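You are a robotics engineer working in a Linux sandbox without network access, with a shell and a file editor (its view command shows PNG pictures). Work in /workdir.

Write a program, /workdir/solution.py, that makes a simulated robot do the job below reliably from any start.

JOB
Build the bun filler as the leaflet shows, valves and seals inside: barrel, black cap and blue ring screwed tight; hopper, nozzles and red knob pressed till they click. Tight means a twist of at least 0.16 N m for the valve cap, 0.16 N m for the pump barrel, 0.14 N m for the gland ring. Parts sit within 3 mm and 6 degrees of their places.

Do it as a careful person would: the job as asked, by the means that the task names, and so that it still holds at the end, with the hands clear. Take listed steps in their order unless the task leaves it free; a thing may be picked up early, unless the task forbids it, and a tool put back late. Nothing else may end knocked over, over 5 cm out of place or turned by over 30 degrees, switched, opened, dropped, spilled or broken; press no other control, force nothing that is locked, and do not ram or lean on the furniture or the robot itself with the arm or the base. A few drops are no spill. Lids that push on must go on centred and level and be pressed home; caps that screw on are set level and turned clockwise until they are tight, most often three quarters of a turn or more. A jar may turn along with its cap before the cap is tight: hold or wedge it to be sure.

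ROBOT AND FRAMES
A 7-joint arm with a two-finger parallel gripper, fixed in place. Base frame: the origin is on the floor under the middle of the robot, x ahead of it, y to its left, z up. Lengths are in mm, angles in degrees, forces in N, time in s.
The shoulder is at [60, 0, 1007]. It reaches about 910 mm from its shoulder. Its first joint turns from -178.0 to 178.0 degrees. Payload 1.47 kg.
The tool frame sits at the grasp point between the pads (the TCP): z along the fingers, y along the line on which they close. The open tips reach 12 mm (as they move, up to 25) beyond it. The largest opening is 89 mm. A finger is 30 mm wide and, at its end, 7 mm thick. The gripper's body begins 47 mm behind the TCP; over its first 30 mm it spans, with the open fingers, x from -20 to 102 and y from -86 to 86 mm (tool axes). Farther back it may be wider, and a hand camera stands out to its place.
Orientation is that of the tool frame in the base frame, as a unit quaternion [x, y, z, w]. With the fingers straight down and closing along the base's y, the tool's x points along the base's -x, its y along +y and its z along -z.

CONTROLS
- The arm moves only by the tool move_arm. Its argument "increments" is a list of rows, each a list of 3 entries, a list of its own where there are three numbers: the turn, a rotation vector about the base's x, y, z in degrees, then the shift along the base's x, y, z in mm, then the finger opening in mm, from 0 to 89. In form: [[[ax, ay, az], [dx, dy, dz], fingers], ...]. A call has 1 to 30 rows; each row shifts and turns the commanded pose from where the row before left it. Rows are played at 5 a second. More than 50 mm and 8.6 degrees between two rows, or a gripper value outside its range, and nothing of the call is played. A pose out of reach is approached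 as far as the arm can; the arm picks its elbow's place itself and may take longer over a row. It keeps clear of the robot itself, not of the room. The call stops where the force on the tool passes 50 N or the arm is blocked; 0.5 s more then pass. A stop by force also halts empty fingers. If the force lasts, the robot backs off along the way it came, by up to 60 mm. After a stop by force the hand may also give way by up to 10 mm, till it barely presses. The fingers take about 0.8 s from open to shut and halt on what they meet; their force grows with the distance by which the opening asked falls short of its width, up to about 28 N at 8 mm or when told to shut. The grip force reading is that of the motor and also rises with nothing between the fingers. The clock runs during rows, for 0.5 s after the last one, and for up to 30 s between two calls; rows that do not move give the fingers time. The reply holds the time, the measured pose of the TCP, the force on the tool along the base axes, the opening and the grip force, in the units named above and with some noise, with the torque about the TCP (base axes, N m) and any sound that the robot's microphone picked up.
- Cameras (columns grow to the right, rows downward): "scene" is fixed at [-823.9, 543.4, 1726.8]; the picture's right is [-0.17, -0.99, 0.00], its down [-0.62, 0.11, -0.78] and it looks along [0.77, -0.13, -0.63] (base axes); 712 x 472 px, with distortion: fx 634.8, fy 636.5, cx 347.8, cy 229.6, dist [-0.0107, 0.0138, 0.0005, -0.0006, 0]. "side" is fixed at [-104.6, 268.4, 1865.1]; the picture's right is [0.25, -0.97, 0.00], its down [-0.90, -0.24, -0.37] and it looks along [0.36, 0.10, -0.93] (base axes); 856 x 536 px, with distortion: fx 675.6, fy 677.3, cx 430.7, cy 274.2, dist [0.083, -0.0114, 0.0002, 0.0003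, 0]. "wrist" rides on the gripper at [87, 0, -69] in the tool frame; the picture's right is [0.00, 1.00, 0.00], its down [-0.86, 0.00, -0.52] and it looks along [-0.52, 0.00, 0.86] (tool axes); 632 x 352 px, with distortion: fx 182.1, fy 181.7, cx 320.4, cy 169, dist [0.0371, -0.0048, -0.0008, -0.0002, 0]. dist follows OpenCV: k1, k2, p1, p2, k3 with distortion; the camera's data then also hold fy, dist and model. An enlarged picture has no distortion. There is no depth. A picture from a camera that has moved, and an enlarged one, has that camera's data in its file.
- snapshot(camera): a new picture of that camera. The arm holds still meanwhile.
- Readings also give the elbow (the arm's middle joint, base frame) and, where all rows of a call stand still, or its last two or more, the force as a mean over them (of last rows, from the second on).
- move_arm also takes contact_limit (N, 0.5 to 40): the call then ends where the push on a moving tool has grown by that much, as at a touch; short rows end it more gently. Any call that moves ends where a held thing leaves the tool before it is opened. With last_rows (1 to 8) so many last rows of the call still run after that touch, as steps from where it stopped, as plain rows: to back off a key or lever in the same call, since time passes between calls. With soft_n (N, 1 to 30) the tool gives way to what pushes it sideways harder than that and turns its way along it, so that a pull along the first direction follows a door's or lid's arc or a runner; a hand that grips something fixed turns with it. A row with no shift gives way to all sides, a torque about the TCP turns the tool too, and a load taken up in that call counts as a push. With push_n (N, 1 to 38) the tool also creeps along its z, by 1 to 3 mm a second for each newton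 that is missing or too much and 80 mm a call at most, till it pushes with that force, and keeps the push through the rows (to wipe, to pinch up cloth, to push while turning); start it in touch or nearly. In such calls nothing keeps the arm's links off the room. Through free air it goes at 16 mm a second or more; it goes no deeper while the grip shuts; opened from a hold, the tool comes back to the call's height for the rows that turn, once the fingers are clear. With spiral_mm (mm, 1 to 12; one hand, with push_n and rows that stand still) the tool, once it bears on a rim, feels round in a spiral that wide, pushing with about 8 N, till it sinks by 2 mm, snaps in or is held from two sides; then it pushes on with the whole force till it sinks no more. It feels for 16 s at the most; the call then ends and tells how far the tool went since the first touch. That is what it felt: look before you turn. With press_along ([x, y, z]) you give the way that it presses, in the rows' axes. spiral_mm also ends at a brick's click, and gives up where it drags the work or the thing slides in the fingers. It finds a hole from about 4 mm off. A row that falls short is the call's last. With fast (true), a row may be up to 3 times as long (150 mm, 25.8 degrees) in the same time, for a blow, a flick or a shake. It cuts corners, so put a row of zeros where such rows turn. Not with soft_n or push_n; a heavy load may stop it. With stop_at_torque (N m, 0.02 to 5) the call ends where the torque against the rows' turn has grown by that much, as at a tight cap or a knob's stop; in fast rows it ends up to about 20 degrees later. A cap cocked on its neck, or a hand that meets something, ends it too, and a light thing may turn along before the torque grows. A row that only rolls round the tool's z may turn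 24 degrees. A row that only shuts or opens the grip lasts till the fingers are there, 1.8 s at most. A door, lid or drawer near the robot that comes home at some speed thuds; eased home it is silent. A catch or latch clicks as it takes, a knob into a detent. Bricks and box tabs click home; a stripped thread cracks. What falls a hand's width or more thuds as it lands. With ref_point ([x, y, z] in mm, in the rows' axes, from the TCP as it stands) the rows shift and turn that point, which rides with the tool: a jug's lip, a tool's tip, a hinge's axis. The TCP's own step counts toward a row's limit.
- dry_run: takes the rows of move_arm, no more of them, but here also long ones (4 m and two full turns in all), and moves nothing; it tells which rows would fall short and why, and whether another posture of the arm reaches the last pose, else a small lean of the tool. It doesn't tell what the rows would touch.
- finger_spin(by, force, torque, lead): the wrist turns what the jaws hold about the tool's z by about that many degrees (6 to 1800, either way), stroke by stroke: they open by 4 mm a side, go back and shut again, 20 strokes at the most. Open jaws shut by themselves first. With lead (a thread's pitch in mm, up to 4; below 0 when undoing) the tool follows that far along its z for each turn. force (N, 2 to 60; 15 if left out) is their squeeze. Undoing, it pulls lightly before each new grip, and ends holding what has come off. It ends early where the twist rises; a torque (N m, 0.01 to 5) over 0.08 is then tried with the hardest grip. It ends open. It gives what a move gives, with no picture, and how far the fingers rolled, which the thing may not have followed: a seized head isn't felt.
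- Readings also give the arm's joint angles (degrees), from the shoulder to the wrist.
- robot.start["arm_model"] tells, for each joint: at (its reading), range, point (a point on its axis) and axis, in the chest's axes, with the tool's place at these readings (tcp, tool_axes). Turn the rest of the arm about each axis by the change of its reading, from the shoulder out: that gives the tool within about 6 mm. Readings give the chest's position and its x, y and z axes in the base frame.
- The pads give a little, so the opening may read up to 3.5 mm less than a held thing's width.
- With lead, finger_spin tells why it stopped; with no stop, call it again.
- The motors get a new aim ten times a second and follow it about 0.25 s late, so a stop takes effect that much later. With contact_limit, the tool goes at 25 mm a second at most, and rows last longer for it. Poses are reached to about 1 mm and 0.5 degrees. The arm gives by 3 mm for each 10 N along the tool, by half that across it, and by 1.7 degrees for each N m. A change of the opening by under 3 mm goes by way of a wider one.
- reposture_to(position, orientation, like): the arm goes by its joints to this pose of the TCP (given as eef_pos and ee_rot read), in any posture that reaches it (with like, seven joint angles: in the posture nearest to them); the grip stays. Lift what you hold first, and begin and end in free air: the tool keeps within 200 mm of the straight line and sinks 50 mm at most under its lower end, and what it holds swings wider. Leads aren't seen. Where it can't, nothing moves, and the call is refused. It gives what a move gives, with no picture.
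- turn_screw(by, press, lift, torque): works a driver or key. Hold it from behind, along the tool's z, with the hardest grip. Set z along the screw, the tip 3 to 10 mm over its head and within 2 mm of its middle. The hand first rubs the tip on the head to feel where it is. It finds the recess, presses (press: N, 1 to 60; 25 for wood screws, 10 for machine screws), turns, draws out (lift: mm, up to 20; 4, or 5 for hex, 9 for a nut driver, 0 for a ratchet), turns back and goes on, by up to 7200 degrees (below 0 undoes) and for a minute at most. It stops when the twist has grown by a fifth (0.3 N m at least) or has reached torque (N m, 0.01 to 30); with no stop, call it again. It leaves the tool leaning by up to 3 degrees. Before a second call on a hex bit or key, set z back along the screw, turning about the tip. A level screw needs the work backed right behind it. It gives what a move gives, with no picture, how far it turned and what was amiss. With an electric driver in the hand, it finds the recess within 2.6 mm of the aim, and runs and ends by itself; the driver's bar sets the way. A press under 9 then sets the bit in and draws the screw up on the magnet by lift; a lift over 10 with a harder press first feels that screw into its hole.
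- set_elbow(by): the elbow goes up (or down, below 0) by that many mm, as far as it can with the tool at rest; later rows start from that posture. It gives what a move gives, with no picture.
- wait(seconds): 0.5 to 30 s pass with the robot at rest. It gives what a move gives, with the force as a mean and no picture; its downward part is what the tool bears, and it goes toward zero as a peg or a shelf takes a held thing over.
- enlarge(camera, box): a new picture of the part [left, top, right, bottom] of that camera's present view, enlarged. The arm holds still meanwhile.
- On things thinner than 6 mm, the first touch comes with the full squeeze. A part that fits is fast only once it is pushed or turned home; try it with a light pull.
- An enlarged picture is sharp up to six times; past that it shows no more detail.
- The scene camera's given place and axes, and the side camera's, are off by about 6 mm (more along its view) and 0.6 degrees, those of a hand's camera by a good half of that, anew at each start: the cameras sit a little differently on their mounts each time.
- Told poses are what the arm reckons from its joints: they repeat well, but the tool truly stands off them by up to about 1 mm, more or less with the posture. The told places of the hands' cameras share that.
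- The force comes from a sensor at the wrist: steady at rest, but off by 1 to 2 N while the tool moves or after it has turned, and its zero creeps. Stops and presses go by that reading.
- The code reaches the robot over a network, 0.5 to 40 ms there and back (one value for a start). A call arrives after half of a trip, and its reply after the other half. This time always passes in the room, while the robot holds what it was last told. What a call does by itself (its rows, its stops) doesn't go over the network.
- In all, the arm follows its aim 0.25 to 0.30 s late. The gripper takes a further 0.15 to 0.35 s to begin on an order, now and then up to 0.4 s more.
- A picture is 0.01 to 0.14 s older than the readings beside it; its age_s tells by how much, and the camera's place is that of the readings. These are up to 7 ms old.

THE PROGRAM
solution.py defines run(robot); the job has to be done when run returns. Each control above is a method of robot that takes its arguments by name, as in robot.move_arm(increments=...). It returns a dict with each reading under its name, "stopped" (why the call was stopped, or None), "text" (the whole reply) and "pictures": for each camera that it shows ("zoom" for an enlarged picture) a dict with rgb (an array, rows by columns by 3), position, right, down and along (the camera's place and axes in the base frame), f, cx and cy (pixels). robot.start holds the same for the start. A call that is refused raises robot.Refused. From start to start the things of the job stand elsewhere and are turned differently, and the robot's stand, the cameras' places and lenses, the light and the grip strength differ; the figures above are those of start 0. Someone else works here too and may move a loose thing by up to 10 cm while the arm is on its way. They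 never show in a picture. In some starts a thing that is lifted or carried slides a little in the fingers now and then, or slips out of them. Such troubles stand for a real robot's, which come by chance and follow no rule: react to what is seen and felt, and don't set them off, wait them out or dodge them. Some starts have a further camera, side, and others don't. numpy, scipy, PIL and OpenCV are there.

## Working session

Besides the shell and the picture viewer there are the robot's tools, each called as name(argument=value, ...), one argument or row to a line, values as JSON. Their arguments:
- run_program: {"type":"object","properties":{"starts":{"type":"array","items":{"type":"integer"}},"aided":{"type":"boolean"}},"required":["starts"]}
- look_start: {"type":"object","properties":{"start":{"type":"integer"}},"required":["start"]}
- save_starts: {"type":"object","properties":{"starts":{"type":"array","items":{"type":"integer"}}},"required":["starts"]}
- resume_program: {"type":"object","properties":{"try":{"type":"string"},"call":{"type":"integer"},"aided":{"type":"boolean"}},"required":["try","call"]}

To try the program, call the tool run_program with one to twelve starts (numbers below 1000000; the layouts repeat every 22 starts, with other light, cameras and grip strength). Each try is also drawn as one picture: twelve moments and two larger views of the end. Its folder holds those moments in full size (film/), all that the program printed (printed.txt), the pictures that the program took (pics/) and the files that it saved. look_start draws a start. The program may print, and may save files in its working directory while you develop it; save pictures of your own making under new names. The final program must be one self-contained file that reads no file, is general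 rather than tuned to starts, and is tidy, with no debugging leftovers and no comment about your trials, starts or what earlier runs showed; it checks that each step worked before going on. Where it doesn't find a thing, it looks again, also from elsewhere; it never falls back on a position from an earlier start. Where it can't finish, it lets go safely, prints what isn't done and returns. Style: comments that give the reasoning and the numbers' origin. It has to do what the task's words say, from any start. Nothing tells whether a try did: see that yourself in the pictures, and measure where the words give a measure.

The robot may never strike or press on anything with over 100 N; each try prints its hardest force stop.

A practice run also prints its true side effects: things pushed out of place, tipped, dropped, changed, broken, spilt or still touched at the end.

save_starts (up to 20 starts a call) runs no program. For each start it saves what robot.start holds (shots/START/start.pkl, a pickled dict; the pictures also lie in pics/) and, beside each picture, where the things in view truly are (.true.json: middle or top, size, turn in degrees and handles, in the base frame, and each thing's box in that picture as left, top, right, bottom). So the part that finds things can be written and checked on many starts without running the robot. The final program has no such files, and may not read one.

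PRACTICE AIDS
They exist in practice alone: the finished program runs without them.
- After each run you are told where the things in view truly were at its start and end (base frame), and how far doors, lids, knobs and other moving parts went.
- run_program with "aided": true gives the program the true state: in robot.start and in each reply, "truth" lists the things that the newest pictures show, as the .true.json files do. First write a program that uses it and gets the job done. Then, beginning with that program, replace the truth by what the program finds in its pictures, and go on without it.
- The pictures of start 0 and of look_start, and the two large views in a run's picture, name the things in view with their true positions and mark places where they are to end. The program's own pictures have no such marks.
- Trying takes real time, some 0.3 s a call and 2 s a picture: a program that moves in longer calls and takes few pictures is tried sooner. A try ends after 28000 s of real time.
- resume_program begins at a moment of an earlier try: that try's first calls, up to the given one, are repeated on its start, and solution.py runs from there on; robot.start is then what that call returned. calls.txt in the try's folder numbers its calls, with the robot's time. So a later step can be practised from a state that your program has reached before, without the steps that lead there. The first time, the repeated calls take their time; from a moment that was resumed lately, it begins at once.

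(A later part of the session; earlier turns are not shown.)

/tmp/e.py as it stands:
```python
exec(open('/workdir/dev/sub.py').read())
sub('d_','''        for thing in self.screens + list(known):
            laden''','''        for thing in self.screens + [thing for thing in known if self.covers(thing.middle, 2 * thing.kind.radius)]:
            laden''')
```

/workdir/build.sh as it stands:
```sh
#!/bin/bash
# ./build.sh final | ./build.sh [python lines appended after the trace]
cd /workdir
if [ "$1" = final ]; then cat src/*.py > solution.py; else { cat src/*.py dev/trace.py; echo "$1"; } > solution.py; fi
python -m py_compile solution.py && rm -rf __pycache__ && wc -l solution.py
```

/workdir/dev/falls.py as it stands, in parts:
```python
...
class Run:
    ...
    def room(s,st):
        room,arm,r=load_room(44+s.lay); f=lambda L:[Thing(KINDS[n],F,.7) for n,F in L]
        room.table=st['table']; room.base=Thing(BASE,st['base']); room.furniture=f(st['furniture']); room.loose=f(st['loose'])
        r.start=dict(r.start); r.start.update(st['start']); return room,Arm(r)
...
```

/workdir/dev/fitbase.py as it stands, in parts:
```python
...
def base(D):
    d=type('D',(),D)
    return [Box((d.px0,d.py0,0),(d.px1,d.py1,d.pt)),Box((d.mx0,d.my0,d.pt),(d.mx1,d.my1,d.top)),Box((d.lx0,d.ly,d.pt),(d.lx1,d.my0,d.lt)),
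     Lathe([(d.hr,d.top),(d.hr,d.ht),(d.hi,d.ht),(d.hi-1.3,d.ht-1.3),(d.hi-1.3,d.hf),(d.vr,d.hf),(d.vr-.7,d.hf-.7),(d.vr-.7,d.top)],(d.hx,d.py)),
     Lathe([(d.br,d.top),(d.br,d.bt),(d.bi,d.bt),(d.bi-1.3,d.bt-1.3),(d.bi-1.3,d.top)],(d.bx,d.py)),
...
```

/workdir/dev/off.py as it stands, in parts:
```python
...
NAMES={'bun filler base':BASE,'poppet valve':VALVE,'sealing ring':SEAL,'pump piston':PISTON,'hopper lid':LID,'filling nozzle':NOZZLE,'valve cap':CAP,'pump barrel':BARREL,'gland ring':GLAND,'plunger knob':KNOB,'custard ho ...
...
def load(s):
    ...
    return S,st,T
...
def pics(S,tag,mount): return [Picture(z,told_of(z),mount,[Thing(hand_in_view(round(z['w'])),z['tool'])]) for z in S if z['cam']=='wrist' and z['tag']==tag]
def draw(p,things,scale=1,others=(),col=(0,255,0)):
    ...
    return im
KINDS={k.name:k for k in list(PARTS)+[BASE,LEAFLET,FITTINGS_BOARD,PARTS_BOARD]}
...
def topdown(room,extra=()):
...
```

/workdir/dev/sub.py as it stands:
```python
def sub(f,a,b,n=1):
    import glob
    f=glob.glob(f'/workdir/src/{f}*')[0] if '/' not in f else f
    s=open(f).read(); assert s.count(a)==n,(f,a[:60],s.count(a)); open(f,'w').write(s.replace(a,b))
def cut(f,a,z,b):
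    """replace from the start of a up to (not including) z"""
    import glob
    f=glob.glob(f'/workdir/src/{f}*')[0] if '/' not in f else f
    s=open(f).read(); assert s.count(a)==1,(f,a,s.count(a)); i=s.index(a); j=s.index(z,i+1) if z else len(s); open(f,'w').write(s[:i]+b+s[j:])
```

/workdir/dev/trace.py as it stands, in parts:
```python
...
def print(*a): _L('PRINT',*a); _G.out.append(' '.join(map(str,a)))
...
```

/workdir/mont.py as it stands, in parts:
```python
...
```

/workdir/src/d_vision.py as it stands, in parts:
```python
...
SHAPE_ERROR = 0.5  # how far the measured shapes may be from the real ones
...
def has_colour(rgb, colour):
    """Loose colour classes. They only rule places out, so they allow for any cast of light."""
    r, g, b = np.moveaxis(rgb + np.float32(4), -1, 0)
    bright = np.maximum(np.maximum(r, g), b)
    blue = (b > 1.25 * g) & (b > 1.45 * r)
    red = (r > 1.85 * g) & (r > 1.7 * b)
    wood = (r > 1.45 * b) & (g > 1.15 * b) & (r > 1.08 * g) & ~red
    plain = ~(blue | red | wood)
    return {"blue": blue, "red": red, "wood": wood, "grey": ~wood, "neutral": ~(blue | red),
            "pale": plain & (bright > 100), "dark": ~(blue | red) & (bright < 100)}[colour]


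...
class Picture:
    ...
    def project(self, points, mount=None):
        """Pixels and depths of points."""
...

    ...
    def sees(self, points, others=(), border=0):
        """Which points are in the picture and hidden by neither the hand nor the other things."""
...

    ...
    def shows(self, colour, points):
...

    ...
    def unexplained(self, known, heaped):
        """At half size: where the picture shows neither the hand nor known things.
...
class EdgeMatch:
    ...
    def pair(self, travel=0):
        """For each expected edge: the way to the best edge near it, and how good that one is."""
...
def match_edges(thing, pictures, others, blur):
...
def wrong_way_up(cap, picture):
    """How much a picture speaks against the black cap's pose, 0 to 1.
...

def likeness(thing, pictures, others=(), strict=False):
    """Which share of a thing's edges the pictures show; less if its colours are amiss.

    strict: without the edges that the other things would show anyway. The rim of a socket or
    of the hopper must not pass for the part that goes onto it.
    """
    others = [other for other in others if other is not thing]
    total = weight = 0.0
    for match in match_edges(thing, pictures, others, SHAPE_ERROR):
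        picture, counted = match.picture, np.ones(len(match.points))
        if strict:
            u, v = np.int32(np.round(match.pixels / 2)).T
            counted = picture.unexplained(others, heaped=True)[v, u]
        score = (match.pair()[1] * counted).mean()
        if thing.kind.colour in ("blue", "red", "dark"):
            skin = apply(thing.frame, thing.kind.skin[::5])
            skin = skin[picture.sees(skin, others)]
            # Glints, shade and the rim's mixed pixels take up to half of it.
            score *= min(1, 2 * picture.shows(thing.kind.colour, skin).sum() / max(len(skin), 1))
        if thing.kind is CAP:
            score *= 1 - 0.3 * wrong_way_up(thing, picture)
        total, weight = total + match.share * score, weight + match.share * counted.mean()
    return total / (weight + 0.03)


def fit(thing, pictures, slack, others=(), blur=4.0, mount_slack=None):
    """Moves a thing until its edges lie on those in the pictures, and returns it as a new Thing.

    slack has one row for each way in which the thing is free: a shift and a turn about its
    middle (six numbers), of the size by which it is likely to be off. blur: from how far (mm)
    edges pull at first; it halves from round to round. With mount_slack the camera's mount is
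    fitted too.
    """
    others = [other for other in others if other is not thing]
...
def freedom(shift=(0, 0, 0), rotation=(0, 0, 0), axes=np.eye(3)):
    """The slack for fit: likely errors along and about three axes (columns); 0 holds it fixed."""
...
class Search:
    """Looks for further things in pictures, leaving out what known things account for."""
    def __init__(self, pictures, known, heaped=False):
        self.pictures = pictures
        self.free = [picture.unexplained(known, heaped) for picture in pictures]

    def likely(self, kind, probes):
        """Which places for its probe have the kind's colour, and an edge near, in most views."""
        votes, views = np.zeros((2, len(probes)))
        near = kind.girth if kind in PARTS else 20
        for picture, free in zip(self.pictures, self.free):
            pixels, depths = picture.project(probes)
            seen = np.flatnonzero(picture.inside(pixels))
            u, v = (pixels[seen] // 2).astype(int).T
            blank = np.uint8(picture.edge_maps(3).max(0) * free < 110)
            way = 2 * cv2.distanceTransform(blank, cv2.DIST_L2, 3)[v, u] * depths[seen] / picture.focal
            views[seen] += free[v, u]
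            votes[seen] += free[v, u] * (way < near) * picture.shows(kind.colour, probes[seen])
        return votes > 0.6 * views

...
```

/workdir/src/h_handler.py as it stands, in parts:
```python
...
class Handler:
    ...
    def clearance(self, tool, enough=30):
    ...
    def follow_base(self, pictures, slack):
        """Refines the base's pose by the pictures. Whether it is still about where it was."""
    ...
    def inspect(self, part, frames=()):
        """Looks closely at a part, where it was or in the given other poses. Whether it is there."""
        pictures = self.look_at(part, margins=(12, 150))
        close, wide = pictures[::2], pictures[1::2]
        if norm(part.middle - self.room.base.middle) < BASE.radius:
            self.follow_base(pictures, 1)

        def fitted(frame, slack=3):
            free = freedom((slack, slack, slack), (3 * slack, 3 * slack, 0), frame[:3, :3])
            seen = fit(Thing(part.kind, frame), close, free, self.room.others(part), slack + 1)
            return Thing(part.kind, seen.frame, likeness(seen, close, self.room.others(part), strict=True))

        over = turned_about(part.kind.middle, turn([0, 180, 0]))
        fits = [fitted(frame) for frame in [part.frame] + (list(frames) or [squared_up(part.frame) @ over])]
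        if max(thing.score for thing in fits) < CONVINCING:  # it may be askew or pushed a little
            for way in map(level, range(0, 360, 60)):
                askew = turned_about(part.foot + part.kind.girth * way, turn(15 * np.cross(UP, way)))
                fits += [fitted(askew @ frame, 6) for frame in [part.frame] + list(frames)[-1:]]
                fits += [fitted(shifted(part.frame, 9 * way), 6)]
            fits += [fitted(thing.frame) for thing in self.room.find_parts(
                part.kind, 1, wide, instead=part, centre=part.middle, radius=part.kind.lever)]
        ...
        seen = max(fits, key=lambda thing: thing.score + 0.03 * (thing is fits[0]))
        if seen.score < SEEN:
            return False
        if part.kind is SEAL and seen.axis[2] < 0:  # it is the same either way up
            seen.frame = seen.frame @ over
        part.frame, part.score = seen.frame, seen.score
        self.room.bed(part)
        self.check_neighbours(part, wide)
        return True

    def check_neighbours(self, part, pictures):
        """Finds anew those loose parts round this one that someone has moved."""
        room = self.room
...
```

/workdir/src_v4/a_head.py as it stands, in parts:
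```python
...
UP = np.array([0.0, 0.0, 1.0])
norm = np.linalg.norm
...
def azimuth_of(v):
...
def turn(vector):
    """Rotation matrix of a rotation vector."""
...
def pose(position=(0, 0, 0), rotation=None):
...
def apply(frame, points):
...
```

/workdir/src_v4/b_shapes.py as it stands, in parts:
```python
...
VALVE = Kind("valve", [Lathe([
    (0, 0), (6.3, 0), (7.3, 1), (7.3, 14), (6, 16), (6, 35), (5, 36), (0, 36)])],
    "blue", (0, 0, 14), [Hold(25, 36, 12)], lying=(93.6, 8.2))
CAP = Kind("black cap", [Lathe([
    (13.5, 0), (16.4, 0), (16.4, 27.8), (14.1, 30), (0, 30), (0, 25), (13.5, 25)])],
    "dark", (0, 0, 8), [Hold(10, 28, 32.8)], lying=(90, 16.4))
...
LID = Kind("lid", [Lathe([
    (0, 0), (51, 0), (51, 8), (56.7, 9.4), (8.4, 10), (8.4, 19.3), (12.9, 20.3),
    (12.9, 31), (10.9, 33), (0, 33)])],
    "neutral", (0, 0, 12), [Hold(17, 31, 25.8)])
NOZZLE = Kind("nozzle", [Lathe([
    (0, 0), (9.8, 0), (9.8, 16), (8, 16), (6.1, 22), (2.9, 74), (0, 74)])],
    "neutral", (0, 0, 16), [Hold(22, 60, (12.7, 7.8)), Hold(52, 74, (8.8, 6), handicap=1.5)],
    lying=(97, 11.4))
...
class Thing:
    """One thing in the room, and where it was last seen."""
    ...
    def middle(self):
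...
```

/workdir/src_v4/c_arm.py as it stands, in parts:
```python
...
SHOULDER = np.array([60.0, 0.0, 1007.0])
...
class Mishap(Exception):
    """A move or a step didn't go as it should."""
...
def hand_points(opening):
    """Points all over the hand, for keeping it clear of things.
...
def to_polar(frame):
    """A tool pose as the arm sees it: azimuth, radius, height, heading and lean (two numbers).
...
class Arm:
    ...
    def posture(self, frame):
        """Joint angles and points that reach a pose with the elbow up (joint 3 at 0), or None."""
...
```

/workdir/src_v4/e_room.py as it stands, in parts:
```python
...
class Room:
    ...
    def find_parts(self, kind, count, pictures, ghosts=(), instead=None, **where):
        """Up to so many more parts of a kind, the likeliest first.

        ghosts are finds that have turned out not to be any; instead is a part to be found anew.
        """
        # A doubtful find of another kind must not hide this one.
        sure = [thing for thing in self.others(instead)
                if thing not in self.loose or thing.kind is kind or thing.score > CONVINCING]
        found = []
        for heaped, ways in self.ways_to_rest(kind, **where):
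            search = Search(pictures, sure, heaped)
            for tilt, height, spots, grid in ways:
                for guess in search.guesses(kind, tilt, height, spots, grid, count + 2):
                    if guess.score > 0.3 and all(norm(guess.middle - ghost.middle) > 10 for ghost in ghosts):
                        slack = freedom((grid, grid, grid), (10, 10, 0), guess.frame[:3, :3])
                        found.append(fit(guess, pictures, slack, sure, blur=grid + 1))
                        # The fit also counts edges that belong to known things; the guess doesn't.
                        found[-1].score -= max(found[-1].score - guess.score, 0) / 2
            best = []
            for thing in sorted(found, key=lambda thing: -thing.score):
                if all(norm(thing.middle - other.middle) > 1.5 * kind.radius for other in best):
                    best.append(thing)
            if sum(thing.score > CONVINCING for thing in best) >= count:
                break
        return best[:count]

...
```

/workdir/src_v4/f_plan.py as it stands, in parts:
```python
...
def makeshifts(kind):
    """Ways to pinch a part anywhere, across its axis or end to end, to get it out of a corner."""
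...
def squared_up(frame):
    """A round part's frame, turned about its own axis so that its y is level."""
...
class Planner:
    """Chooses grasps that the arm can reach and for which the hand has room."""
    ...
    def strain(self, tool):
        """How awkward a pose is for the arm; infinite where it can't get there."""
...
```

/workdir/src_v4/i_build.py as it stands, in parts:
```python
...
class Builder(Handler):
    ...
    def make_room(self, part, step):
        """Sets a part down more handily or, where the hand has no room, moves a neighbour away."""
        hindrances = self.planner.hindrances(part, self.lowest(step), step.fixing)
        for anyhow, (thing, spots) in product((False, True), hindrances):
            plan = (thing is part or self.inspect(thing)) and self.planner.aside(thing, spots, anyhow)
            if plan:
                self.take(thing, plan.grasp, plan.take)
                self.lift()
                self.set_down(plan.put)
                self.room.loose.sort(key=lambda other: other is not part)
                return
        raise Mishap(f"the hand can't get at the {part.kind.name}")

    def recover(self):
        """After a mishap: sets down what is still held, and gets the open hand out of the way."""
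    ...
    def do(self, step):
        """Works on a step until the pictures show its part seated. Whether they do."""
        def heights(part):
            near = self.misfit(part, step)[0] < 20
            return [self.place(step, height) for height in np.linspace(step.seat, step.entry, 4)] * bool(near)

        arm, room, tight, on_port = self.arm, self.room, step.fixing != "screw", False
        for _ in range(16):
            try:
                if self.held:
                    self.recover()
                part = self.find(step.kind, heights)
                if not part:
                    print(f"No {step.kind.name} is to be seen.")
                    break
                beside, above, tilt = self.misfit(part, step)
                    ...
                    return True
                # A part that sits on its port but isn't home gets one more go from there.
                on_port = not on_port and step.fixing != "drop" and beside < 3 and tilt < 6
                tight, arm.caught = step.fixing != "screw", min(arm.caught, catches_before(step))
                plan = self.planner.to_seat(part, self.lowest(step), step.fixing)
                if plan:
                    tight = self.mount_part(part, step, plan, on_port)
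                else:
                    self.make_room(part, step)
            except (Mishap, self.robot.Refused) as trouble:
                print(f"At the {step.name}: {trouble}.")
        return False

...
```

```bash
cd /workdir && python /tmp/e.py; python - <<'EOF'
exec(open('/workdir/dev/sub.py').read())
sub('d_','''"dark": ~(blue | red) & (bright < 100)}''','''"dark": ~(blue | red) & (bright < 130)}''')
EOF
cat > /tmp/t.py <<'EOF'
exec(open('/workdir/dev/falls.py').read().split("RUNS=")[0])
R=Run('023_start99'); room,arm=R.room(R.ST[11]); room.base.kind=KINDS['base10']
lid=[t for t in room.loose if t.kind is LID][0]; pl=Planner(arm,room)
print(lid.middle,lid.axis,azimuth_of(lid.middle-SHOULDER),azimuth_of(lid.axis))
ex=[]
for g in makeshifts(LID):
    if abs(g.frame[2,1])<.5: continue
    print('grasp',g.cost,g.width,g.frame[:3,3].round(1))
    for roll in range(0,360,10):
        tool=squared_up(lid.frame)@pose(rotation=turn(roll*UP))@g.frame
        if tool[2,2]<-.3:
            for fl in (0,180):
                t=tool@pose(rotation=turn(fl*UP)); P=arm.posture(t)
                print('  ',roll,fl,to_polar(t).round(),'clear %.1f'%room.clearance(apply(t,hand_points(round(g.width))),[lid],30),P and P[0].round(),pl.strain(t))
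            ex=[apply(tool,hand_points(10))]
    break
cv2.imwrite('/tmp/m.jpg',topdown(room,ex)[...,::-1])
EOF
python /tmp/t.py
```

```text
[229.5537144  481.12738873 766.36214001] [ 0.27126655  0.35233948 -0.89569601] 70.5870738539345 52.407286504696856
grasp 1.9394904559006372 9.611764705882354 [63.5 -0.   4.8]
   140 0 [ 73. 560. 798. -85. -26.  65.] clear 2.2 None inf
   140 180 [ 73. 560. 798.  95. -26.  65.] clear 1.6 None inf
   150 0 [ 72. 562. 801. -91. -15.  66.] clear 8.8 None inf
   150 180 [ 72. 562. 801.  89. -15.  66.] clear 8.4 None inf
   160 0 [ 71. 563. 803. -96.  -4.  65.] clear 15.9 None inf
   160 180 [ 71. 563. 803.  84.  -4.  65.] clear 15.9 None inf
   170 0 [  70.  562.  805. -101.    7.   64.] clear 18.3 None inf
   170 180 [ 70. 562. 805.  79.   7.  64.] clear 18.3 None inf
   180 0 [  69.  559.  805. -107.   18.   61.] clear 5.7 None inf
   180 180 [ 69. 559. 805.  73.  18.  61.] clear 5.7 None inf
   190 0 [  68.  556.  805. -112.   29.   57.] clear -0.2 None inf
   190 180 [ 68. 556. 805.  68.  29.  57.] clear -0.2 None inf
   200 0 [  67.  550.  803. -117.   39.   52.] clear -0.5 None inf
   200 180 [ 67. 550. 803.  63.  39.  52.] clear -0.5 None inf
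   210 0 [  66.  544.  801. -122.   49.   46.] clear -2.0 None inf
   210 180 [ 66. 544. 801.  58.  49.  46.] clear -0.4 None inf
   220 0 [  65.  536.  798. -128.   58.   39.] clear -5.4 None inf
   220 180 [ 65. 536. 798.  52.  58.  39.] clear -1.2 None infTraceback (most recent call last):
  File "/tmp/t.py", line 17, in <module>
    cv2.imwrite('/tmp/m.jpg',topdown(room,ex)[...,::-1])
                             ~~~~~~~^^^^^^^^^
  File "<string>", line 41, in topdown
KeyError: 'neutral'
```

View /tmp/m.jpg

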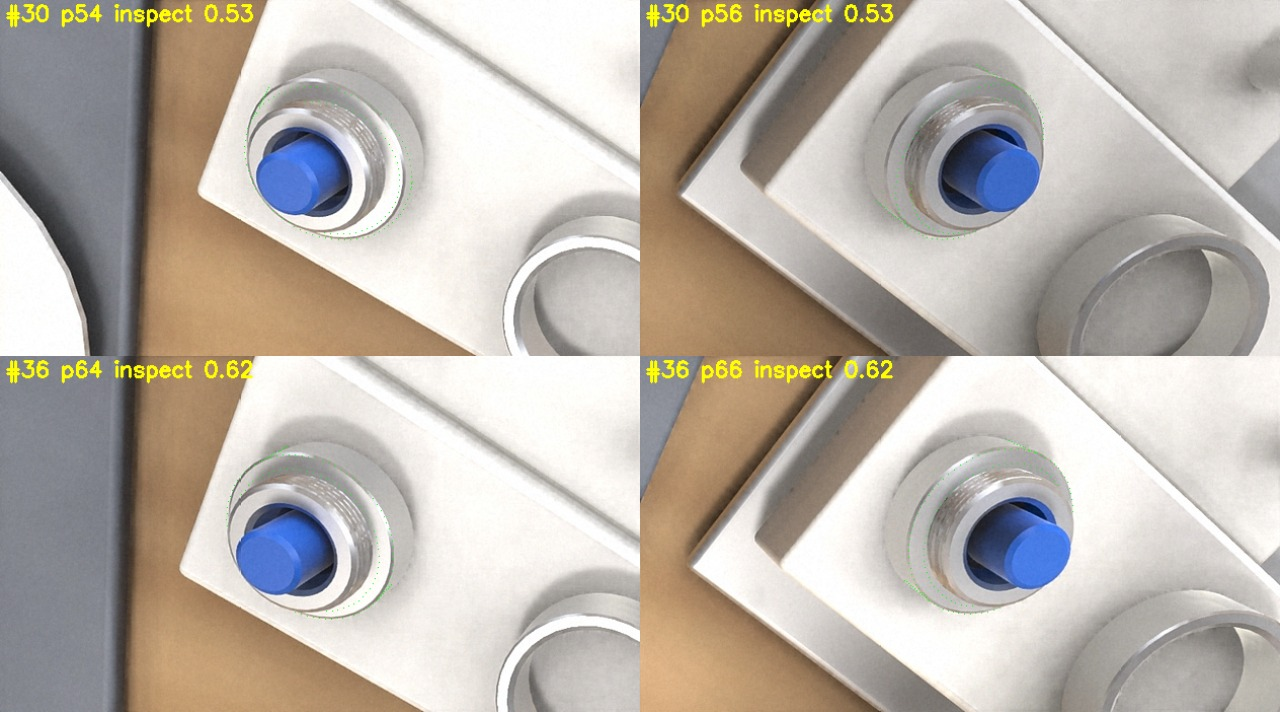

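```bash
cd /workdir && sed -i "s/'steel'/'neutral'/" dev/off.py && cat > /tmp/e.py <<'EOF'
exec(open('/workdir/dev/sub.py').read())
sub('i_','''        """Sets a part down more handily or, where the hand has no room, moves a neighbour away."""''','''        """Sets a part down more handily, or else moves a neighbour away. Whether it could."""''')
sub('i_','''                return
        raise Mishap(f"the hand can't get at the {part.kind.name}")
''','''                return True
        print(f"The hand can't get at the {part.kind.name}.")
        return False
''')
sub('i_','''        arm, room, tight, on_port = self.arm, self.room, step.fixing != "screw", False
''','''        arm, room = self.arm, self.room
        tight, on_port, stuck = step.fixing != "screw", False, False
''')
sub('i_','''                else:
                    self.make_room(part, step)
''','''                elif not self.make_room(part, step):
                    if stuck:  # a second look has shown no way either
                        break
                    stuck = True
''')
EOF
python /tmp/e.py; cat dev/test_find.py | head -40; (time python dev/test_find.py 44 45 46 47 48 49 50 51 52 53 > /tmp/f1.txt 2>&1) 2>&1 | grep real & python dev/test_find.py 54 55 56 57 58 59 60 61 62 63 > /tmp/f2.txt 2>&1; wait; cat /tmp/f1.txt /tmp/f2.txt | cut -c1-250
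```

```text
exec(open('/workdir/dev/off.py').read())
EXTRA=1
for s in map(int,sys.argv[1:]):
    S,st,T=load(s); mount=np.zeros(7); t0=time.time()
    P=pics(S,'survey',mount); B=pics(S,'base',mount); room=Room(); room.find_table(P)
    b=room.find_fixture(BASE,P); out=[f'base {b.score:.2f}']
    room.base=fit(b,B+P,freedom((5,5,.5),(0,0,2)),blur=8,mount_slack=np.array([4,4,6,.4,.4,.4,.3]))
    for kind,name in ((LEAFLET,'bun filler leaflet'),(FITTINGS_BOARD,'grey fittings board'),(PARTS_BOARD,'grey parts board')):
        t=[t for t in T if t['name']==name][0]; f=room.find_fixture(kind,P)
        if f is None: out.append('NO '+name); continue
        room.furniture.append(f); e=wrap(azimuth_of(f.frame[:3,0])-t['yaw']); out.append(f'{f.score:.2f}'+(' BADYAW%d'%e if abs(e)>2 else ''))
    t1=time.time()
    for kind,n in PARTS.items():
        G=room.find_parts(kind,n,P); tr=[t for t in T if NAMES.get(t['name']) is kind]
        def d(r):
            t=min(tr,key=lambda t:norm(r.middle-t['centre'])); e=norm(r.middle-t['centre']); a=angle_between(r.axis,UP)-t['tilt']
            return f'{r.score*100:.0f}'+(f'(BAD {e:.0f}mm {a:.0f}deg)' if e>4 or abs(a)>8 else '')
        out.append(kind.name.split()[-1]+' '+','.join(d(r) for r in G[:n])+('/%.0f'%(100*G[n].score) if len(G)>n else ' MISSING' if len(G)<n else ''))
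        room.loose+=G[:n]
    print(s,' '.join(out),round(t1-t0),round(time.time()-t1),flush=True)
    pickle.dump((room.table,[(t.kind.name,t.frame) for t in room.things]),open(f'/workdir/dev/room{s}.pkl','wb'))
import resource; print(resource.getrusage(0).ru_maxrss/1024)
real	9m25.334s
44 base 0.55 0.55 0.57 0.55 hopper 75 lid 81 ring 69 knob 63 seal 72,71 barrel 64 piston 64 valve 66,61 cap 64 nozzle 62,57 35 48
45 base 0.60 0.87 0.61 0.58 hopper 68 lid 80 ring 73 knob 70 seal 74,71 barrel 68 piston 67 valve 65,41 cap 74 nozzle 64,61 33 44
46 base 0.55 0.85 0.53 0.48 hopper 68 lid 78 ring 69 knob 65 seal 68,65 barrel 64 piston 60 valve 66,53 cap 61 nozzle 58,55 25 28
47 base 0.50 0.87 0.53 0.52 hopper 69 lid 79 ring 64 knob 60 seal 70,70 barrel 64 piston 63 valve 64,60 cap 60 nozzle 59,58 24 22
48 base 0.58 0.86 0.56 0.57 hopper 71 lid 80 ring 73 knob 68 seal 71,68 barrel 71 piston 64 valve 59,56 cap 61 nozzle 62,57 16 19
49 base 0.51 0.94 0.52 0.49 hopper 69 lid 77 ring 66 knob 66 seal 68,67 barrel 68 piston 62 valve 66,66 cap 61(BAD 298mm 82deg) nozzle 61,58 22 26
50 base 0.58 0.91 0.60 0.60 hopper 68 lid 76 ring 75 knob 70 seal 72,70 barrel 72 piston 69 valve 73,70 cap 59 nozzle 65,63 20 21
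51 base 0.51 0.53 0.50 0.53 hopper 63 lid 78 ring 70 knob 58 seal 69,69 barrel 63 piston 63 valve 64,64 cap 59 nozzle 57,55(BAD 4mm 1deg) 24 26
52 base 0.45 0.54 0.56 0.55 hopper 70 lid 79 ring 73 knob 65 seal 73,71 barrel 62 piston 63 valve 64,61 cap 65 nozzle 58,54 23 26
53 base 0.44 0.83 0.53 0.42 hopper 69 lid 77 ring 66 knob 58 seal 69,68 barrel 62 piston 58 valve 67,61 cap 62 nozzle 54(BAD 276mm 74deg),54 29 51
485.09765625
54 base 0.57 0.87 0.68 0.51 hopper 71 lid 80 ring 77 knob 68 seal 71,71 barrel 70 piston 64 valve 69,68 cap 76 nozzle 69,65 32 36
55 base 0.56 0.78 0.58 0.52 hopper 71 lid 79 ring 70 knob 69 seal 71,69 barrel 62 piston 65 valve 70,66 cap 56 nozzle 62,60 28 44
56 base 0.58 0.91 0.55 0.56 hopper 71 lid 79 ring 72 knob 60 seal 70,69 barrel 66 piston 61 valve 64,57 cap 61 nozzle 62,60 30 60
57 base 0.62 0.83 0.55 0.44 hopper 70 lid 78 ring 71 knob 66 seal 70,70 barrel 69 piston 63 valve 63,60 cap 68 nozzle 60,56 18 23
58 base 0.58 0.84 0.55 0.51 hopper 67 lid 82 ring 74 knob 67 seal 72,70 barrel 67 piston 62 valve 66,66 cap 60 nozzle 60,59 19 25
59 base 0.56 0.90 0.58 0.55 hopper 77 lid 81 ring 71 knob 68 seal 71,70 barrel 65 piston 65 valve 68,63 cap 66 nozzle 65,56 22 27
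60 base 0.52 0.86 0.57 0.47 hopper 69 lid 79 ring 71 knob 64 seal 70,70 barrel 71 piston 62 valve 68,60 cap 61 nozzle 62,57 19 21
61 base 0.60 0.88 0.54 0.50 hopper 65 lid 77 ring 67 knob 59 seal 69,67 barrel 63 piston 58 valve 64,58 cap 57(BAD 224mm 79deg) nozzle 59,57 19 25
62 base 0.61 0.87 0.48 0.49 hopper 68 lid 78 ring 69 knob 56 seal 68,66 barrel 65 piston 59 valve 66,53 cap 63 nozzle 54,53 20 25
63 base 0.59 0.89 0.58 0.54 hopper 71 lid 81 ring 71 knob 69 seal 73,70 barrel 67 piston 66 valve 70,67 cap 67 nozzle 62,59 31 25
462.3125
```

```bash
cd /workdir && cat > /tmp/t.py <<'EOF'
exec(open('/workdir/dev/off.py').read())
ims=[]
for s,kind in ((49,CAP),(61,CAP),(53,NOZZLE),(45,VALVE)):
    S,st,T=load(s); mount=np.zeros(7); P=pics(S,'survey',mount); B=pics(S,'base',mount)
    tab,th=pickle.load(open(f'/workdir/dev/room{s}.pkl','rb')); th=[Thing(KINDS[n],f) for n,f in th]
    fit(th[0],B+P,freedom((5,5,.5),(0,0,2)),blur=8,mount_slack=np.array([4,4,6,.4,.4,.4,.3]))
    tr=[t for t in T if NAMES.get(t['name']) is kind]
    t=max([t for t in th if t.kind is kind][::-1],key=lambda t:min(norm(t.middle-x['centre']) for x in tr)>10)
    print(s,t.middle,[(x['name'],x['tilt']) for x in T if norm(t.middle-x['centre'])<50],tr)
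    for c3 in (t.middle,t.middle,np.array(tr[0]['centre']),np.array(tr[-1]['centre'])):
        p=sorted(P,key=lambda p:norm(p.project(c3)[0]-p.size/2))[len(ims)%2]; c=p.project(c3)[0]; h=60*p.focal/p.project(c3)[1]
        im=draw(p,[t],3,th); ims.append(cv2.warpAffine(im,np.array([[40/h,0,120-c[0]*120/h],[0,40/h,120-c[1]*120/h]]),(240,240),flags=cv2.INTER_CUBIC))
cv2.imwrite('/tmp/m.jpg',np.vstack([np.hstack(ims[i:i+4]) for i in range(0,len(ims),4)])[...,::-1],[1,92])
EOF
python /tmp/t.py | cut -c1-400
```

```text
49 [739.90118485 549.32413535 756.21623678] [] [{'name': 'valve cap', 'centre': [762.0, 252.0, 763.0], 'size': [33.0, 33.0, 30.0], 'yaw': -101.0, 'tilt': 0, 'foot_top_z': [748.0, 778.0], 'at': 34}]
61 [366.84842544 776.69154352 756.68664208] [] [{'name': 'valve cap', 'centre': [434.0, 563.0, 755.0], 'size': [33.0, 33.0, 30.0], 'yaw': 67.0, 'tilt': 0, 'foot_top_z': [740.0, 770.0], 'at': 34}]
53 [426.66780683 303.9710222  753.81703511] [] [{'name': 'filling nozzle', 'centre': [679.0, 185.0, 785.0], 'size': [20.0, 19.0, 74.0], 'yaw': -124.0, 'tilt': 0, 'foot_top_z': [748.0, 822.0], 'at': 34}, {'name': 'filling nozzle', 'centre': [506.0, 41.0, 777.0], 'size': [20.0, 19.0, 74.0], 'yaw': 100.0, 'tilt': 0, 'foot_top_z': [740.0, 814.0], 'at': 34}]
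45 [721.13165249 432.72301022 759.81923241] [('poppet valve', 0)] [{'name': 'poppet valve', 'centre': [563.0, 185.0, 766.0], 'size': [15.0, 15.0, 36.0], 'yaw': 59.0, 'tilt': 0, 'foot_top_z': [748.0, 784.0], 'at': 34}, {'name': 'poppet valve', 'centre': [721.0, 434.0, 758.0], 'size': [15.0, 15.0, 36.0], 'yaw': -73.0, 'tilt': 0, 'foot_top_z': [740.0, 776.0], 'at': 34}]
```

View /tmp/m.jpg

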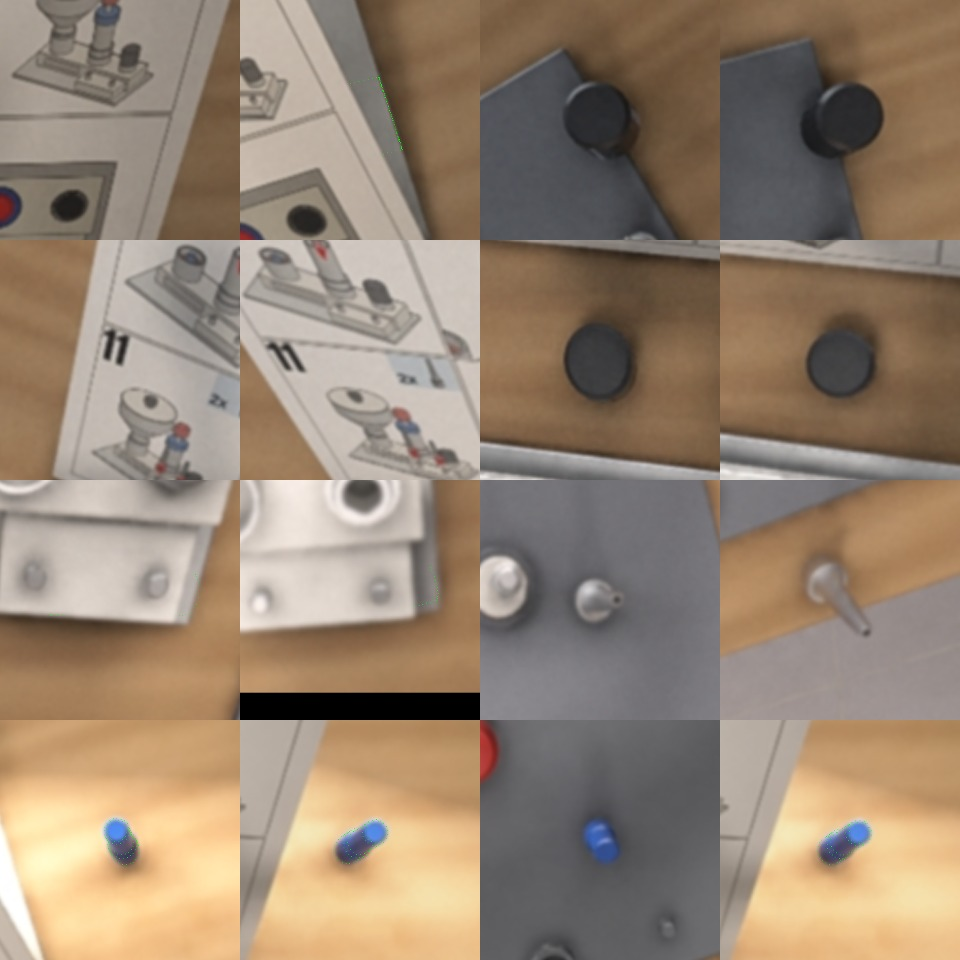

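```bash
cd /workdir && cat > /tmp/e.py <<'EOF'
exec(open('/workdir/dev/sub.py').read())
cut('d_','def likeness(thing','def fit(thing','''def likeness(thing, pictures, others=(), free=None, enough=0.0):
    """Which share of a thing's edges the pictures show; less if its colours are amiss.

    free: for each picture, where edges count. enough: how many whole outlines the views
    have to add up to for full marks.
    """
    others = [other for other in others if other is not thing]
    total = weight = 0.0
    for match in match_edges(thing, pictures, others, SHAPE_ERROR):
        picture, (u, v) = match.picture, np.int32(np.round(match.pixels / 2)).T
        counted = free[picture][v, u] if free else np.ones(len(u))
        score = (match.pair()[1] * counted).mean()
        if thing.kind.colour in ("blue", "red", "dark"):
            skin = apply(thing.frame, thing.kind.skin[::5])
            skin = skin[picture.sees(skin, others)]
            # Glints, shade, the table's sheen and the rim's mixed pixels take up to two thirds of it.
            score *= min(1, 3 * picture.shows(thing.kind.colour, skin).sum() / max(len(skin), 1))
        if thing.kind is CAP:
            score *= 1 - 0.3 * wrong_way_up(thing, picture)
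        total, weight = total + match.share * score, weight + match.share * counted.mean()
    return total / max(weight + 0.03, enough)


''')
sub('d_','''        self.pictures = pictures
        self.free = [picture.unexplained(known, heaped) for picture in pictures]
''','''        self.pictures, self.known = pictures, known
        self.free = {picture: picture.unexplained(known, heaped) for picture in pictures}

    def refine(self, guess, shift, tilt, enough=0.0):
        """Fits a round part that may be off by so much, and rates it by the edges that are its own.

        Else the rim of a socket or of the hopper could pass for the part that goes onto it.
        """
        slack = freedom((shift, shift, shift), (tilt, tilt, 0), guess.frame[:3, :3])
        seen = fit(guess, self.pictures, slack, self.known, blur=shift + 1)
        seen.score = likeness(seen, self.pictures, self.known, self.free, enough)
        return seen
''')
sub('d_','in zip(self.pictures, self.free):','in self.free.items():',2)
cut('e_','''                        slack = freedom((grid''','''            best = []''','''                        found.append(search.refine(guess, grid, 10, enough=0.9))
''')
cut('h_','''        def fitted(frame''','''        over = turned''','''        search = Search(close, self.room.others(part), heaped=True)

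        def fitted(frame, slack=3):
            return search.refine(Thing(part.kind, frame), slack, 3 * slack)

''')
sub('h_','''            self.follow_base(pictures, 1)

''','''            self.follow_base(pictures, 1)
''')
EOF
python /tmp/e.py; cat dev/test_fallen.py; timeout 570 python dev/test_find.py 49 53 44 46 47 48 50 51 52 > /tmp/f1.txt 2>&1 & timeout 570 python dev/test_find.py 61 45 54 55 56 57 58 59 60 62 63 > /tmp/f2.txt 2>&1; wait; cat /tmp/f1.txt /tmp/f2.txt | cut -c1-250
```

```text
__name__='x'; exec(open('/workdir/dev/falls.py').read())
for r in sys.argv[1:]:
    R=Run('021_start'+r); _,_,ids,st=R.F[-1]; P=[R.pic(i) for i in ids]; room,arm=R.room(st); room.loose=[]; out=[]; t0=time.time()
    for kind,n in PARTS.items():
        T=list({tuple(np.round(t['centre'],-1)):t for p in P for t in p.truth if NAMES.get(t['name']) is kind}.values()); t1=time.time()
        G=room.find_parts(kind,n,P); room.loose+=G
        def d(f):
            if not T: return f'{f.score*100:.0f}(none)'
            t=min(T,key=lambda t:norm(f.middle-t['centre'])); e=norm(f.middle-t['centre']); a=angle_between(f.axis,UP); bad=e>4 or min(abs(a-t['tilt']),abs(180-a-t['tilt']) if kind is SEAL else 99)>8
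            return f"{f.score*100:.0f}"+(f"(BAD {e:.0f}mm {a:.0f}/{t['tilt']} at {np.round(f.middle)})" if bad else '')
        out.append(kind.name.split()[-1]+' '+','.join(map(d,G))+(' MISSING' if len(G)<n else '')+(f' [{time.time()-t1:.0f}s]' if time.time()-t1>15 else ''))
    print(r,' '.join(out),flush=True)
    pickle.dump([(t.kind.name,t.frame,t.score) for t in room.loose],open(f'/workdir/dev/fallen{r}.pkl','wb'))
49 base 0.51 0.94 0.52 0.49 hopper 78 lid 79 ring 69 knob 69 seal 76,74 barrel 71 piston 64 valve 73,67 cap 59 nozzle 63,61 29 25
53 base 0.44 0.83 0.53 0.42 hopper 74 lid 83 ring 70 knob 59 seal 75,74 barrel 64 piston 57 valve 72,67 cap 62 nozzle 53,49(BAD 619mm 143deg) 25 38
44 base 0.55 0.55 0.57 0.55 hopper 79 lid 84 ring 77 knob 65 seal 79,76 barrel 66 piston 68 valve 72,65 cap 67 nozzle 64,58 29 36
46 base 0.55 0.85 0.53 0.48 hopper 75 lid 83 ring 71 knob 68 seal 69,69 barrel 68 piston 60 valve 72,50 cap 63 nozzle 61,55 20 29
47 base 0.50 0.87 0.53 0.52 hopper 70 lid 82 ring 64 knob 60 seal 77,76 barrel 69 piston 63 valve 68,65 cap 65 nozzle 61,58 20 24
48 base 0.58 0.86 0.56 0.57 hopper 80 lid 84 ring 73 knob 68 seal 76,75 barrel 74 piston 68 valve 62,59 cap 62 nozzle 63,61 19 23
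50 base 0.58 0.91 0.60 0.60 hopper 68 lid 78 ring 79 knob 70 seal 82,77 barrel 77 piston 67 valve 79,75 cap 59 nozzle 67,63 21 24
51 base 0.51 0.53 0.50 0.53 hopper 68 lid 80 ring 71 knob 59 seal 75,74 barrel 67 piston 63 valve 72,70 cap 59 nozzle 61(BAD 4mm 1deg),60 19 22
52 base 0.45 0.54 0.56 0.55 hopper 78 lid 83 ring 73 knob 69 seal 78,77 barrel 65 piston 71 valve 72,64 cap 70 nozzle 58,56 21 24
471.39453125
61 base 0.60 0.88 0.54 0.50 hopper 70 lid 81 ring 68 knob 59 seal 71,68 barrel 65 piston 63 valve 66,56 cap 56(BAD 224mm 79deg) nozzle 59,59 20 24
45 base 0.60 0.87 0.61 0.58 hopper 76 lid 86 ring 74 knob 74 seal 78,77 barrel 70 piston 72 valve 65,58 cap 79 nozzle 63,61 29 21
54 base 0.57 0.87 0.68 0.51 hopper 76 lid 87 ring 80 knob 72 seal 79,79 barrel 72 piston 69 valve 76,70 cap 80 nozzle 68,67 23 25
55 base 0.56 0.78 0.58 0.52 hopper 71 lid 81 ring 70 knob 72 seal 76,72 barrel 65 piston 67 valve 76,69 cap 58 nozzle 63,60 22 35
56 base 0.58 0.91 0.55 0.56 hopper 73 lid 84 ring 72 knob 65 seal 77,75 barrel 71 piston 60 valve 71,57 cap 64 nozzle 64,60 27 45
57 base 0.62 0.83 0.55 0.44 hopper 75 lid 79 ring 72 knob 69 seal 80,76 barrel 69 piston 64 valve 69,65 cap 70 nozzle 60,57 19 29
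58 base 0.58 0.84 0.55 0.51 hopper 71 lid 84 ring 74 knob 70 seal 79,78 barrel 68 piston 64 valve 70,67 cap 62 nozzle 65,61 25 25
59 base 0.56 0.90 0.58 0.55 hopper 83 lid 86 ring 74 knob 68 seal 80,79 barrel 67 piston 70 valve 71,62 cap 67 nozzle 70,59 17 26
60 base 0.52 0.86 0.57 0.47 hopper 76 lid 80 ring 74 knob 66 seal 79,78 barrel 74 piston 63 valve 71,62 cap 64 nozzle 63,57 18 19
62 base 0.61 0.87 0.48 0.49 hopper 76 lid 82 ring 69 knob 59 seal 74,70 barrel 65 piston 59 valve 67,52 cap 65 nozzle 54,52 16 33
63 base 0.59 0.89 0.58 0.54 hopper 75 lid 86 ring 71 knob 75 seal 79,77 barrel 70 piston 73 valve 71,69 cap 69 nozzle 63,60 23 21
471.625
```

```bash
cd /workdir && cat > /tmp/t.py <<'EOF'
exec(open('/workdir/dev/off.py').read())
ims=[]
for s,kind in ((61,CAP),(53,NOZZLE),(46,VALVE)):
    S,st,T=load(s); mount=np.zeros(7); P=pics(S,'survey',mount); B=pics(S,'base',mount)
    tab,th=pickle.load(open(f'/workdir/dev/room{s}.pkl','rb')); th=[Thing(KINDS[n],f) for n,f in th]
    fit(th[0],B+P,freedom((5,5,.5),(0,0,2)),blur=8,mount_slack=np.array([4,4,6,.4,.4,.4,.3]))
    tr=[t for t in T if NAMES.get(t['name']) is kind]; known=[t for t in th if t.kind is not kind]; se=Search(P,known)
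    C=[t for t in th if t.kind is kind and min(norm(t.middle-x['centre']) for x in tr)>10]+[se.refine(Thing(kind,pose(np.array(x['centre'])-kind.middle)),3,10,.9) for x in tr if x['tilt']<5]
    for t in C:
        M=match_edges(t,P,known,.5); print(s,t.middle.round(),'%.2f'%likeness(t,P,known,se.free,.9),[(round(m.share,2),round(se.free[m.picture][tuple(np.int32(np.round(m.pixels/2)).T[::-1])].mean(),2),round(m.pair()[1].mean(),2)) for m in M])
        if t.score>.6: continue
        for m in (sorted(M,key=lambda m:-m.share)*5)[:5]:
            p=m.picture; c=p.project(t.middle)[0]; h=50*p.focal/p.project(t.middle)[1]
            im=draw(p,[t],3,known); ims.append(cv2.warpAffine(im,np.array([[33.3/h,0,100-c[0]*100/h],[0,33.3/h,100-c[1]*100/h]]),(200,200),flags=cv2.INTER_CUBIC))
cv2.imwrite('/tmp/m.jpg',np.vstack([np.hstack(ims[i:i+5]) for i in range(0,len(ims),5)])[...,::-1],[1,92])
EOF
python /tmp/t.py | sed 's/np.float[0-9]*//g' | cut -c1-400
```

```text
61 [367. 777. 757.] 0.56 [((0.63), (0.94), (0.82))]
61 [434. 561. 755.] 0.56 [((1.0), (1.0), (0.48)), ((1.0), (1.0), (0.51)), ((1.0), (1.0), (0.62)), ((1.0), (1.0), (0.66)), ((1.0), (1.0), (0.62)), ((1.0), (1.0), (0.48))]
53 [-85. 226. 770.] 0.49 [((0.61), (1.0), (0.69)), ((1.0), (1.0), (0.39))]
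53 [679. 185. 783.] 0.53 [((0.67), (0.71), (0.36)), ((0.92), (1.0), (0.51)), ((0.9), (0.91), (0.65)), ((0.92), (1.0), (0.67)), ((0.91), (1.0), (0.47))]
53 [506.  41. 774.] 0.47 [((1.0), (1.0), (0.48)), ((1.0), (1.0), (0.45)), ((0.79), (1.0), (0.4)), ((0.48), (1.0), (0.51)), ((0.41), (1.0), (0.54)), ((0.71), (1.0), (0.51)), ((0.23), (1.0), (0.6))]
46 [725. 272. 766.] 0.50 [((1.0), (1.0), (0.48)), ((1.0), (0.7), (0.56)), ((1.0), (0.51), (0.58)), ((1.0), (0.85), (0.44)), ((1.0), (1.0), (0.62))]
46 [504.  54. 757.] 0.71 [((1.0), (1.0), (0.67)), ((1.0), (1.0), (0.75)), ((0.72), (1.0), (0.7)), ((1.0), (1.0), (0.74)), ((1.0), (1.0), (0.71))]
```

View /tmp/m.jpg

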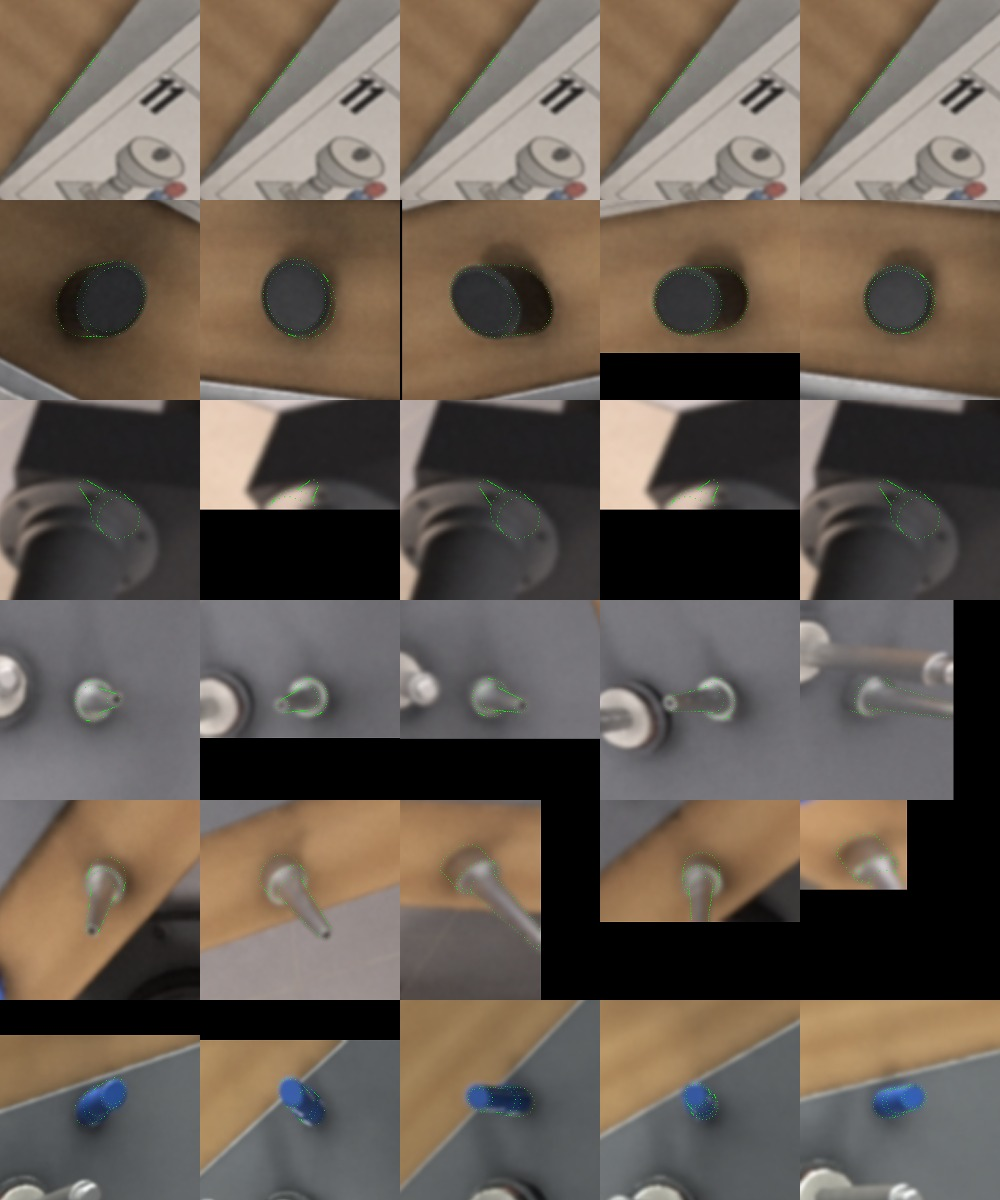

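```bash
cd /workdir && cat > /tmp/e.py <<'EOF'
exec(open('/workdir/dev/sub.py').read())
sub('e_','''                        found.append(search.refine(guess, grid, 10, enough=0.9))
''','''                        found.append(search.refine(guess, grid, 10, enough=0.45 * min(len(pictures), 4)))
                        found[-1].score -= 0.04 * heaped  # among so many poses some fit by chance
''')
EOF
python /tmp/e.py; (python dev/test_find.py 53 61 49 46; python dev/test_fallen.py 46 49 51) > /tmp/f1.txt 2>&1 & python dev/test_fallen.py 52 53 58 60 61 > /tmp/f2.txt 2>&1; wait; cat /tmp/f1.txt /tmp/f2.txt | cut -c1-300
```

```text
Still running in the background as job /tmp/bash_jobs.1000/6fe46191379e (pid 8025).
```

```bash
cat /tmp/f1.txt /tmp/f2.txt | cut -c1-330
```

```text
53 base 0.44 0.83 0.53 0.42 hopper 74 lid 83 ring 70 knob 59 seal 75,74 barrel 64 piston 57 valve 72,67 cap 62 nozzle 53,47 26 50
61 base 0.60 0.88 0.54 0.50 hopper 70 lid 81 ring 68 knob 59 seal 71,68 barrel 65 piston 49 valve 66,56 cap 56 nozzle 59,59 21 58
49 base 0.51 0.94 0.52 0.49 hopper 78 lid 79 ring 69 knob 69 seal 74,71 barrel 71 piston 64 valve 73,67 cap 59 nozzle 63,61 28 30
46 base 0.55 0.85 0.53 0.48 hopper 75 lid 83 ring 71 knob 68 seal 69,68 barrel 68 piston 60 valve 72,49 cap 63 nozzle 61,55 24 39
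478.26953125
46 hopper 64 lid 86 ring 69 knob 60 seal 76,73 barrel 56 piston 67 [45s] valve 70,69 cap 70 nozzle 67,58
49 hopper 69 [16s] lid 63 [41s] ring 69 knob 67 seal 71,24(BAD 796mm 69/24 at [-521.  652.  758.]) [21s] barrel 70 [21s] piston 75 valve 72,67 cap 61 nozzle 59,59
51 hopper 72 lid 58 [35s] ring 72 knob 72 seal 77,62(BAD 2mm 23/32 at [486. 304. 794.]) barrel 69 piston 70 [35s] valve 60 MISSING cap 65 nozzle 59,54
52 hopper 69 lid 54(BAD 13mm 4/180 at [574. 589. 769.]) ring 73 knob 65 seal 79,38(BAD 2mm 10/180 at [429. 384. 752.]) barrel 63 piston 62 valve 69,68 cap 72 nozzle 62,49 [25s]
53 hopper 58 lid 79 ring 71 knob 61 seal 76,41 [20s] barrel 56 piston 66 valve 70,56 cap 63 nozzle 63,55
58 hopper 65 lid 80 ring 76 knob 71 seal 78,67 barrel 72 piston 68 valve 67(BAD 0mm 88/96 at [445. 339. 755.]),64 cap 60 nozzle 61,58 [26s]
60 hopper 60 lid 78 [35s] ring 71 knob 72 seal 77,3(BAD 32mm 104/0 at [244. 557. 758.]) [19s] barrel 62 piston 60 valve 71,64 cap 63 nozzle 58,53
61 hopper 63 lid 78 [42s] ring 72 knob 71 seal 79,77 barrel 65 [15s] piston 69(BAD 4mm 93/90 at [518. 396. 758.]) valve 63,57 cap 56 nozzle 69,33(BAD 60mm 136/0 at [431. 439. 811.]) [28s]
```

```bash
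cd /workdir && ./build.sh "MAXREAL=5400"
```

```text
2155 solution.py
```

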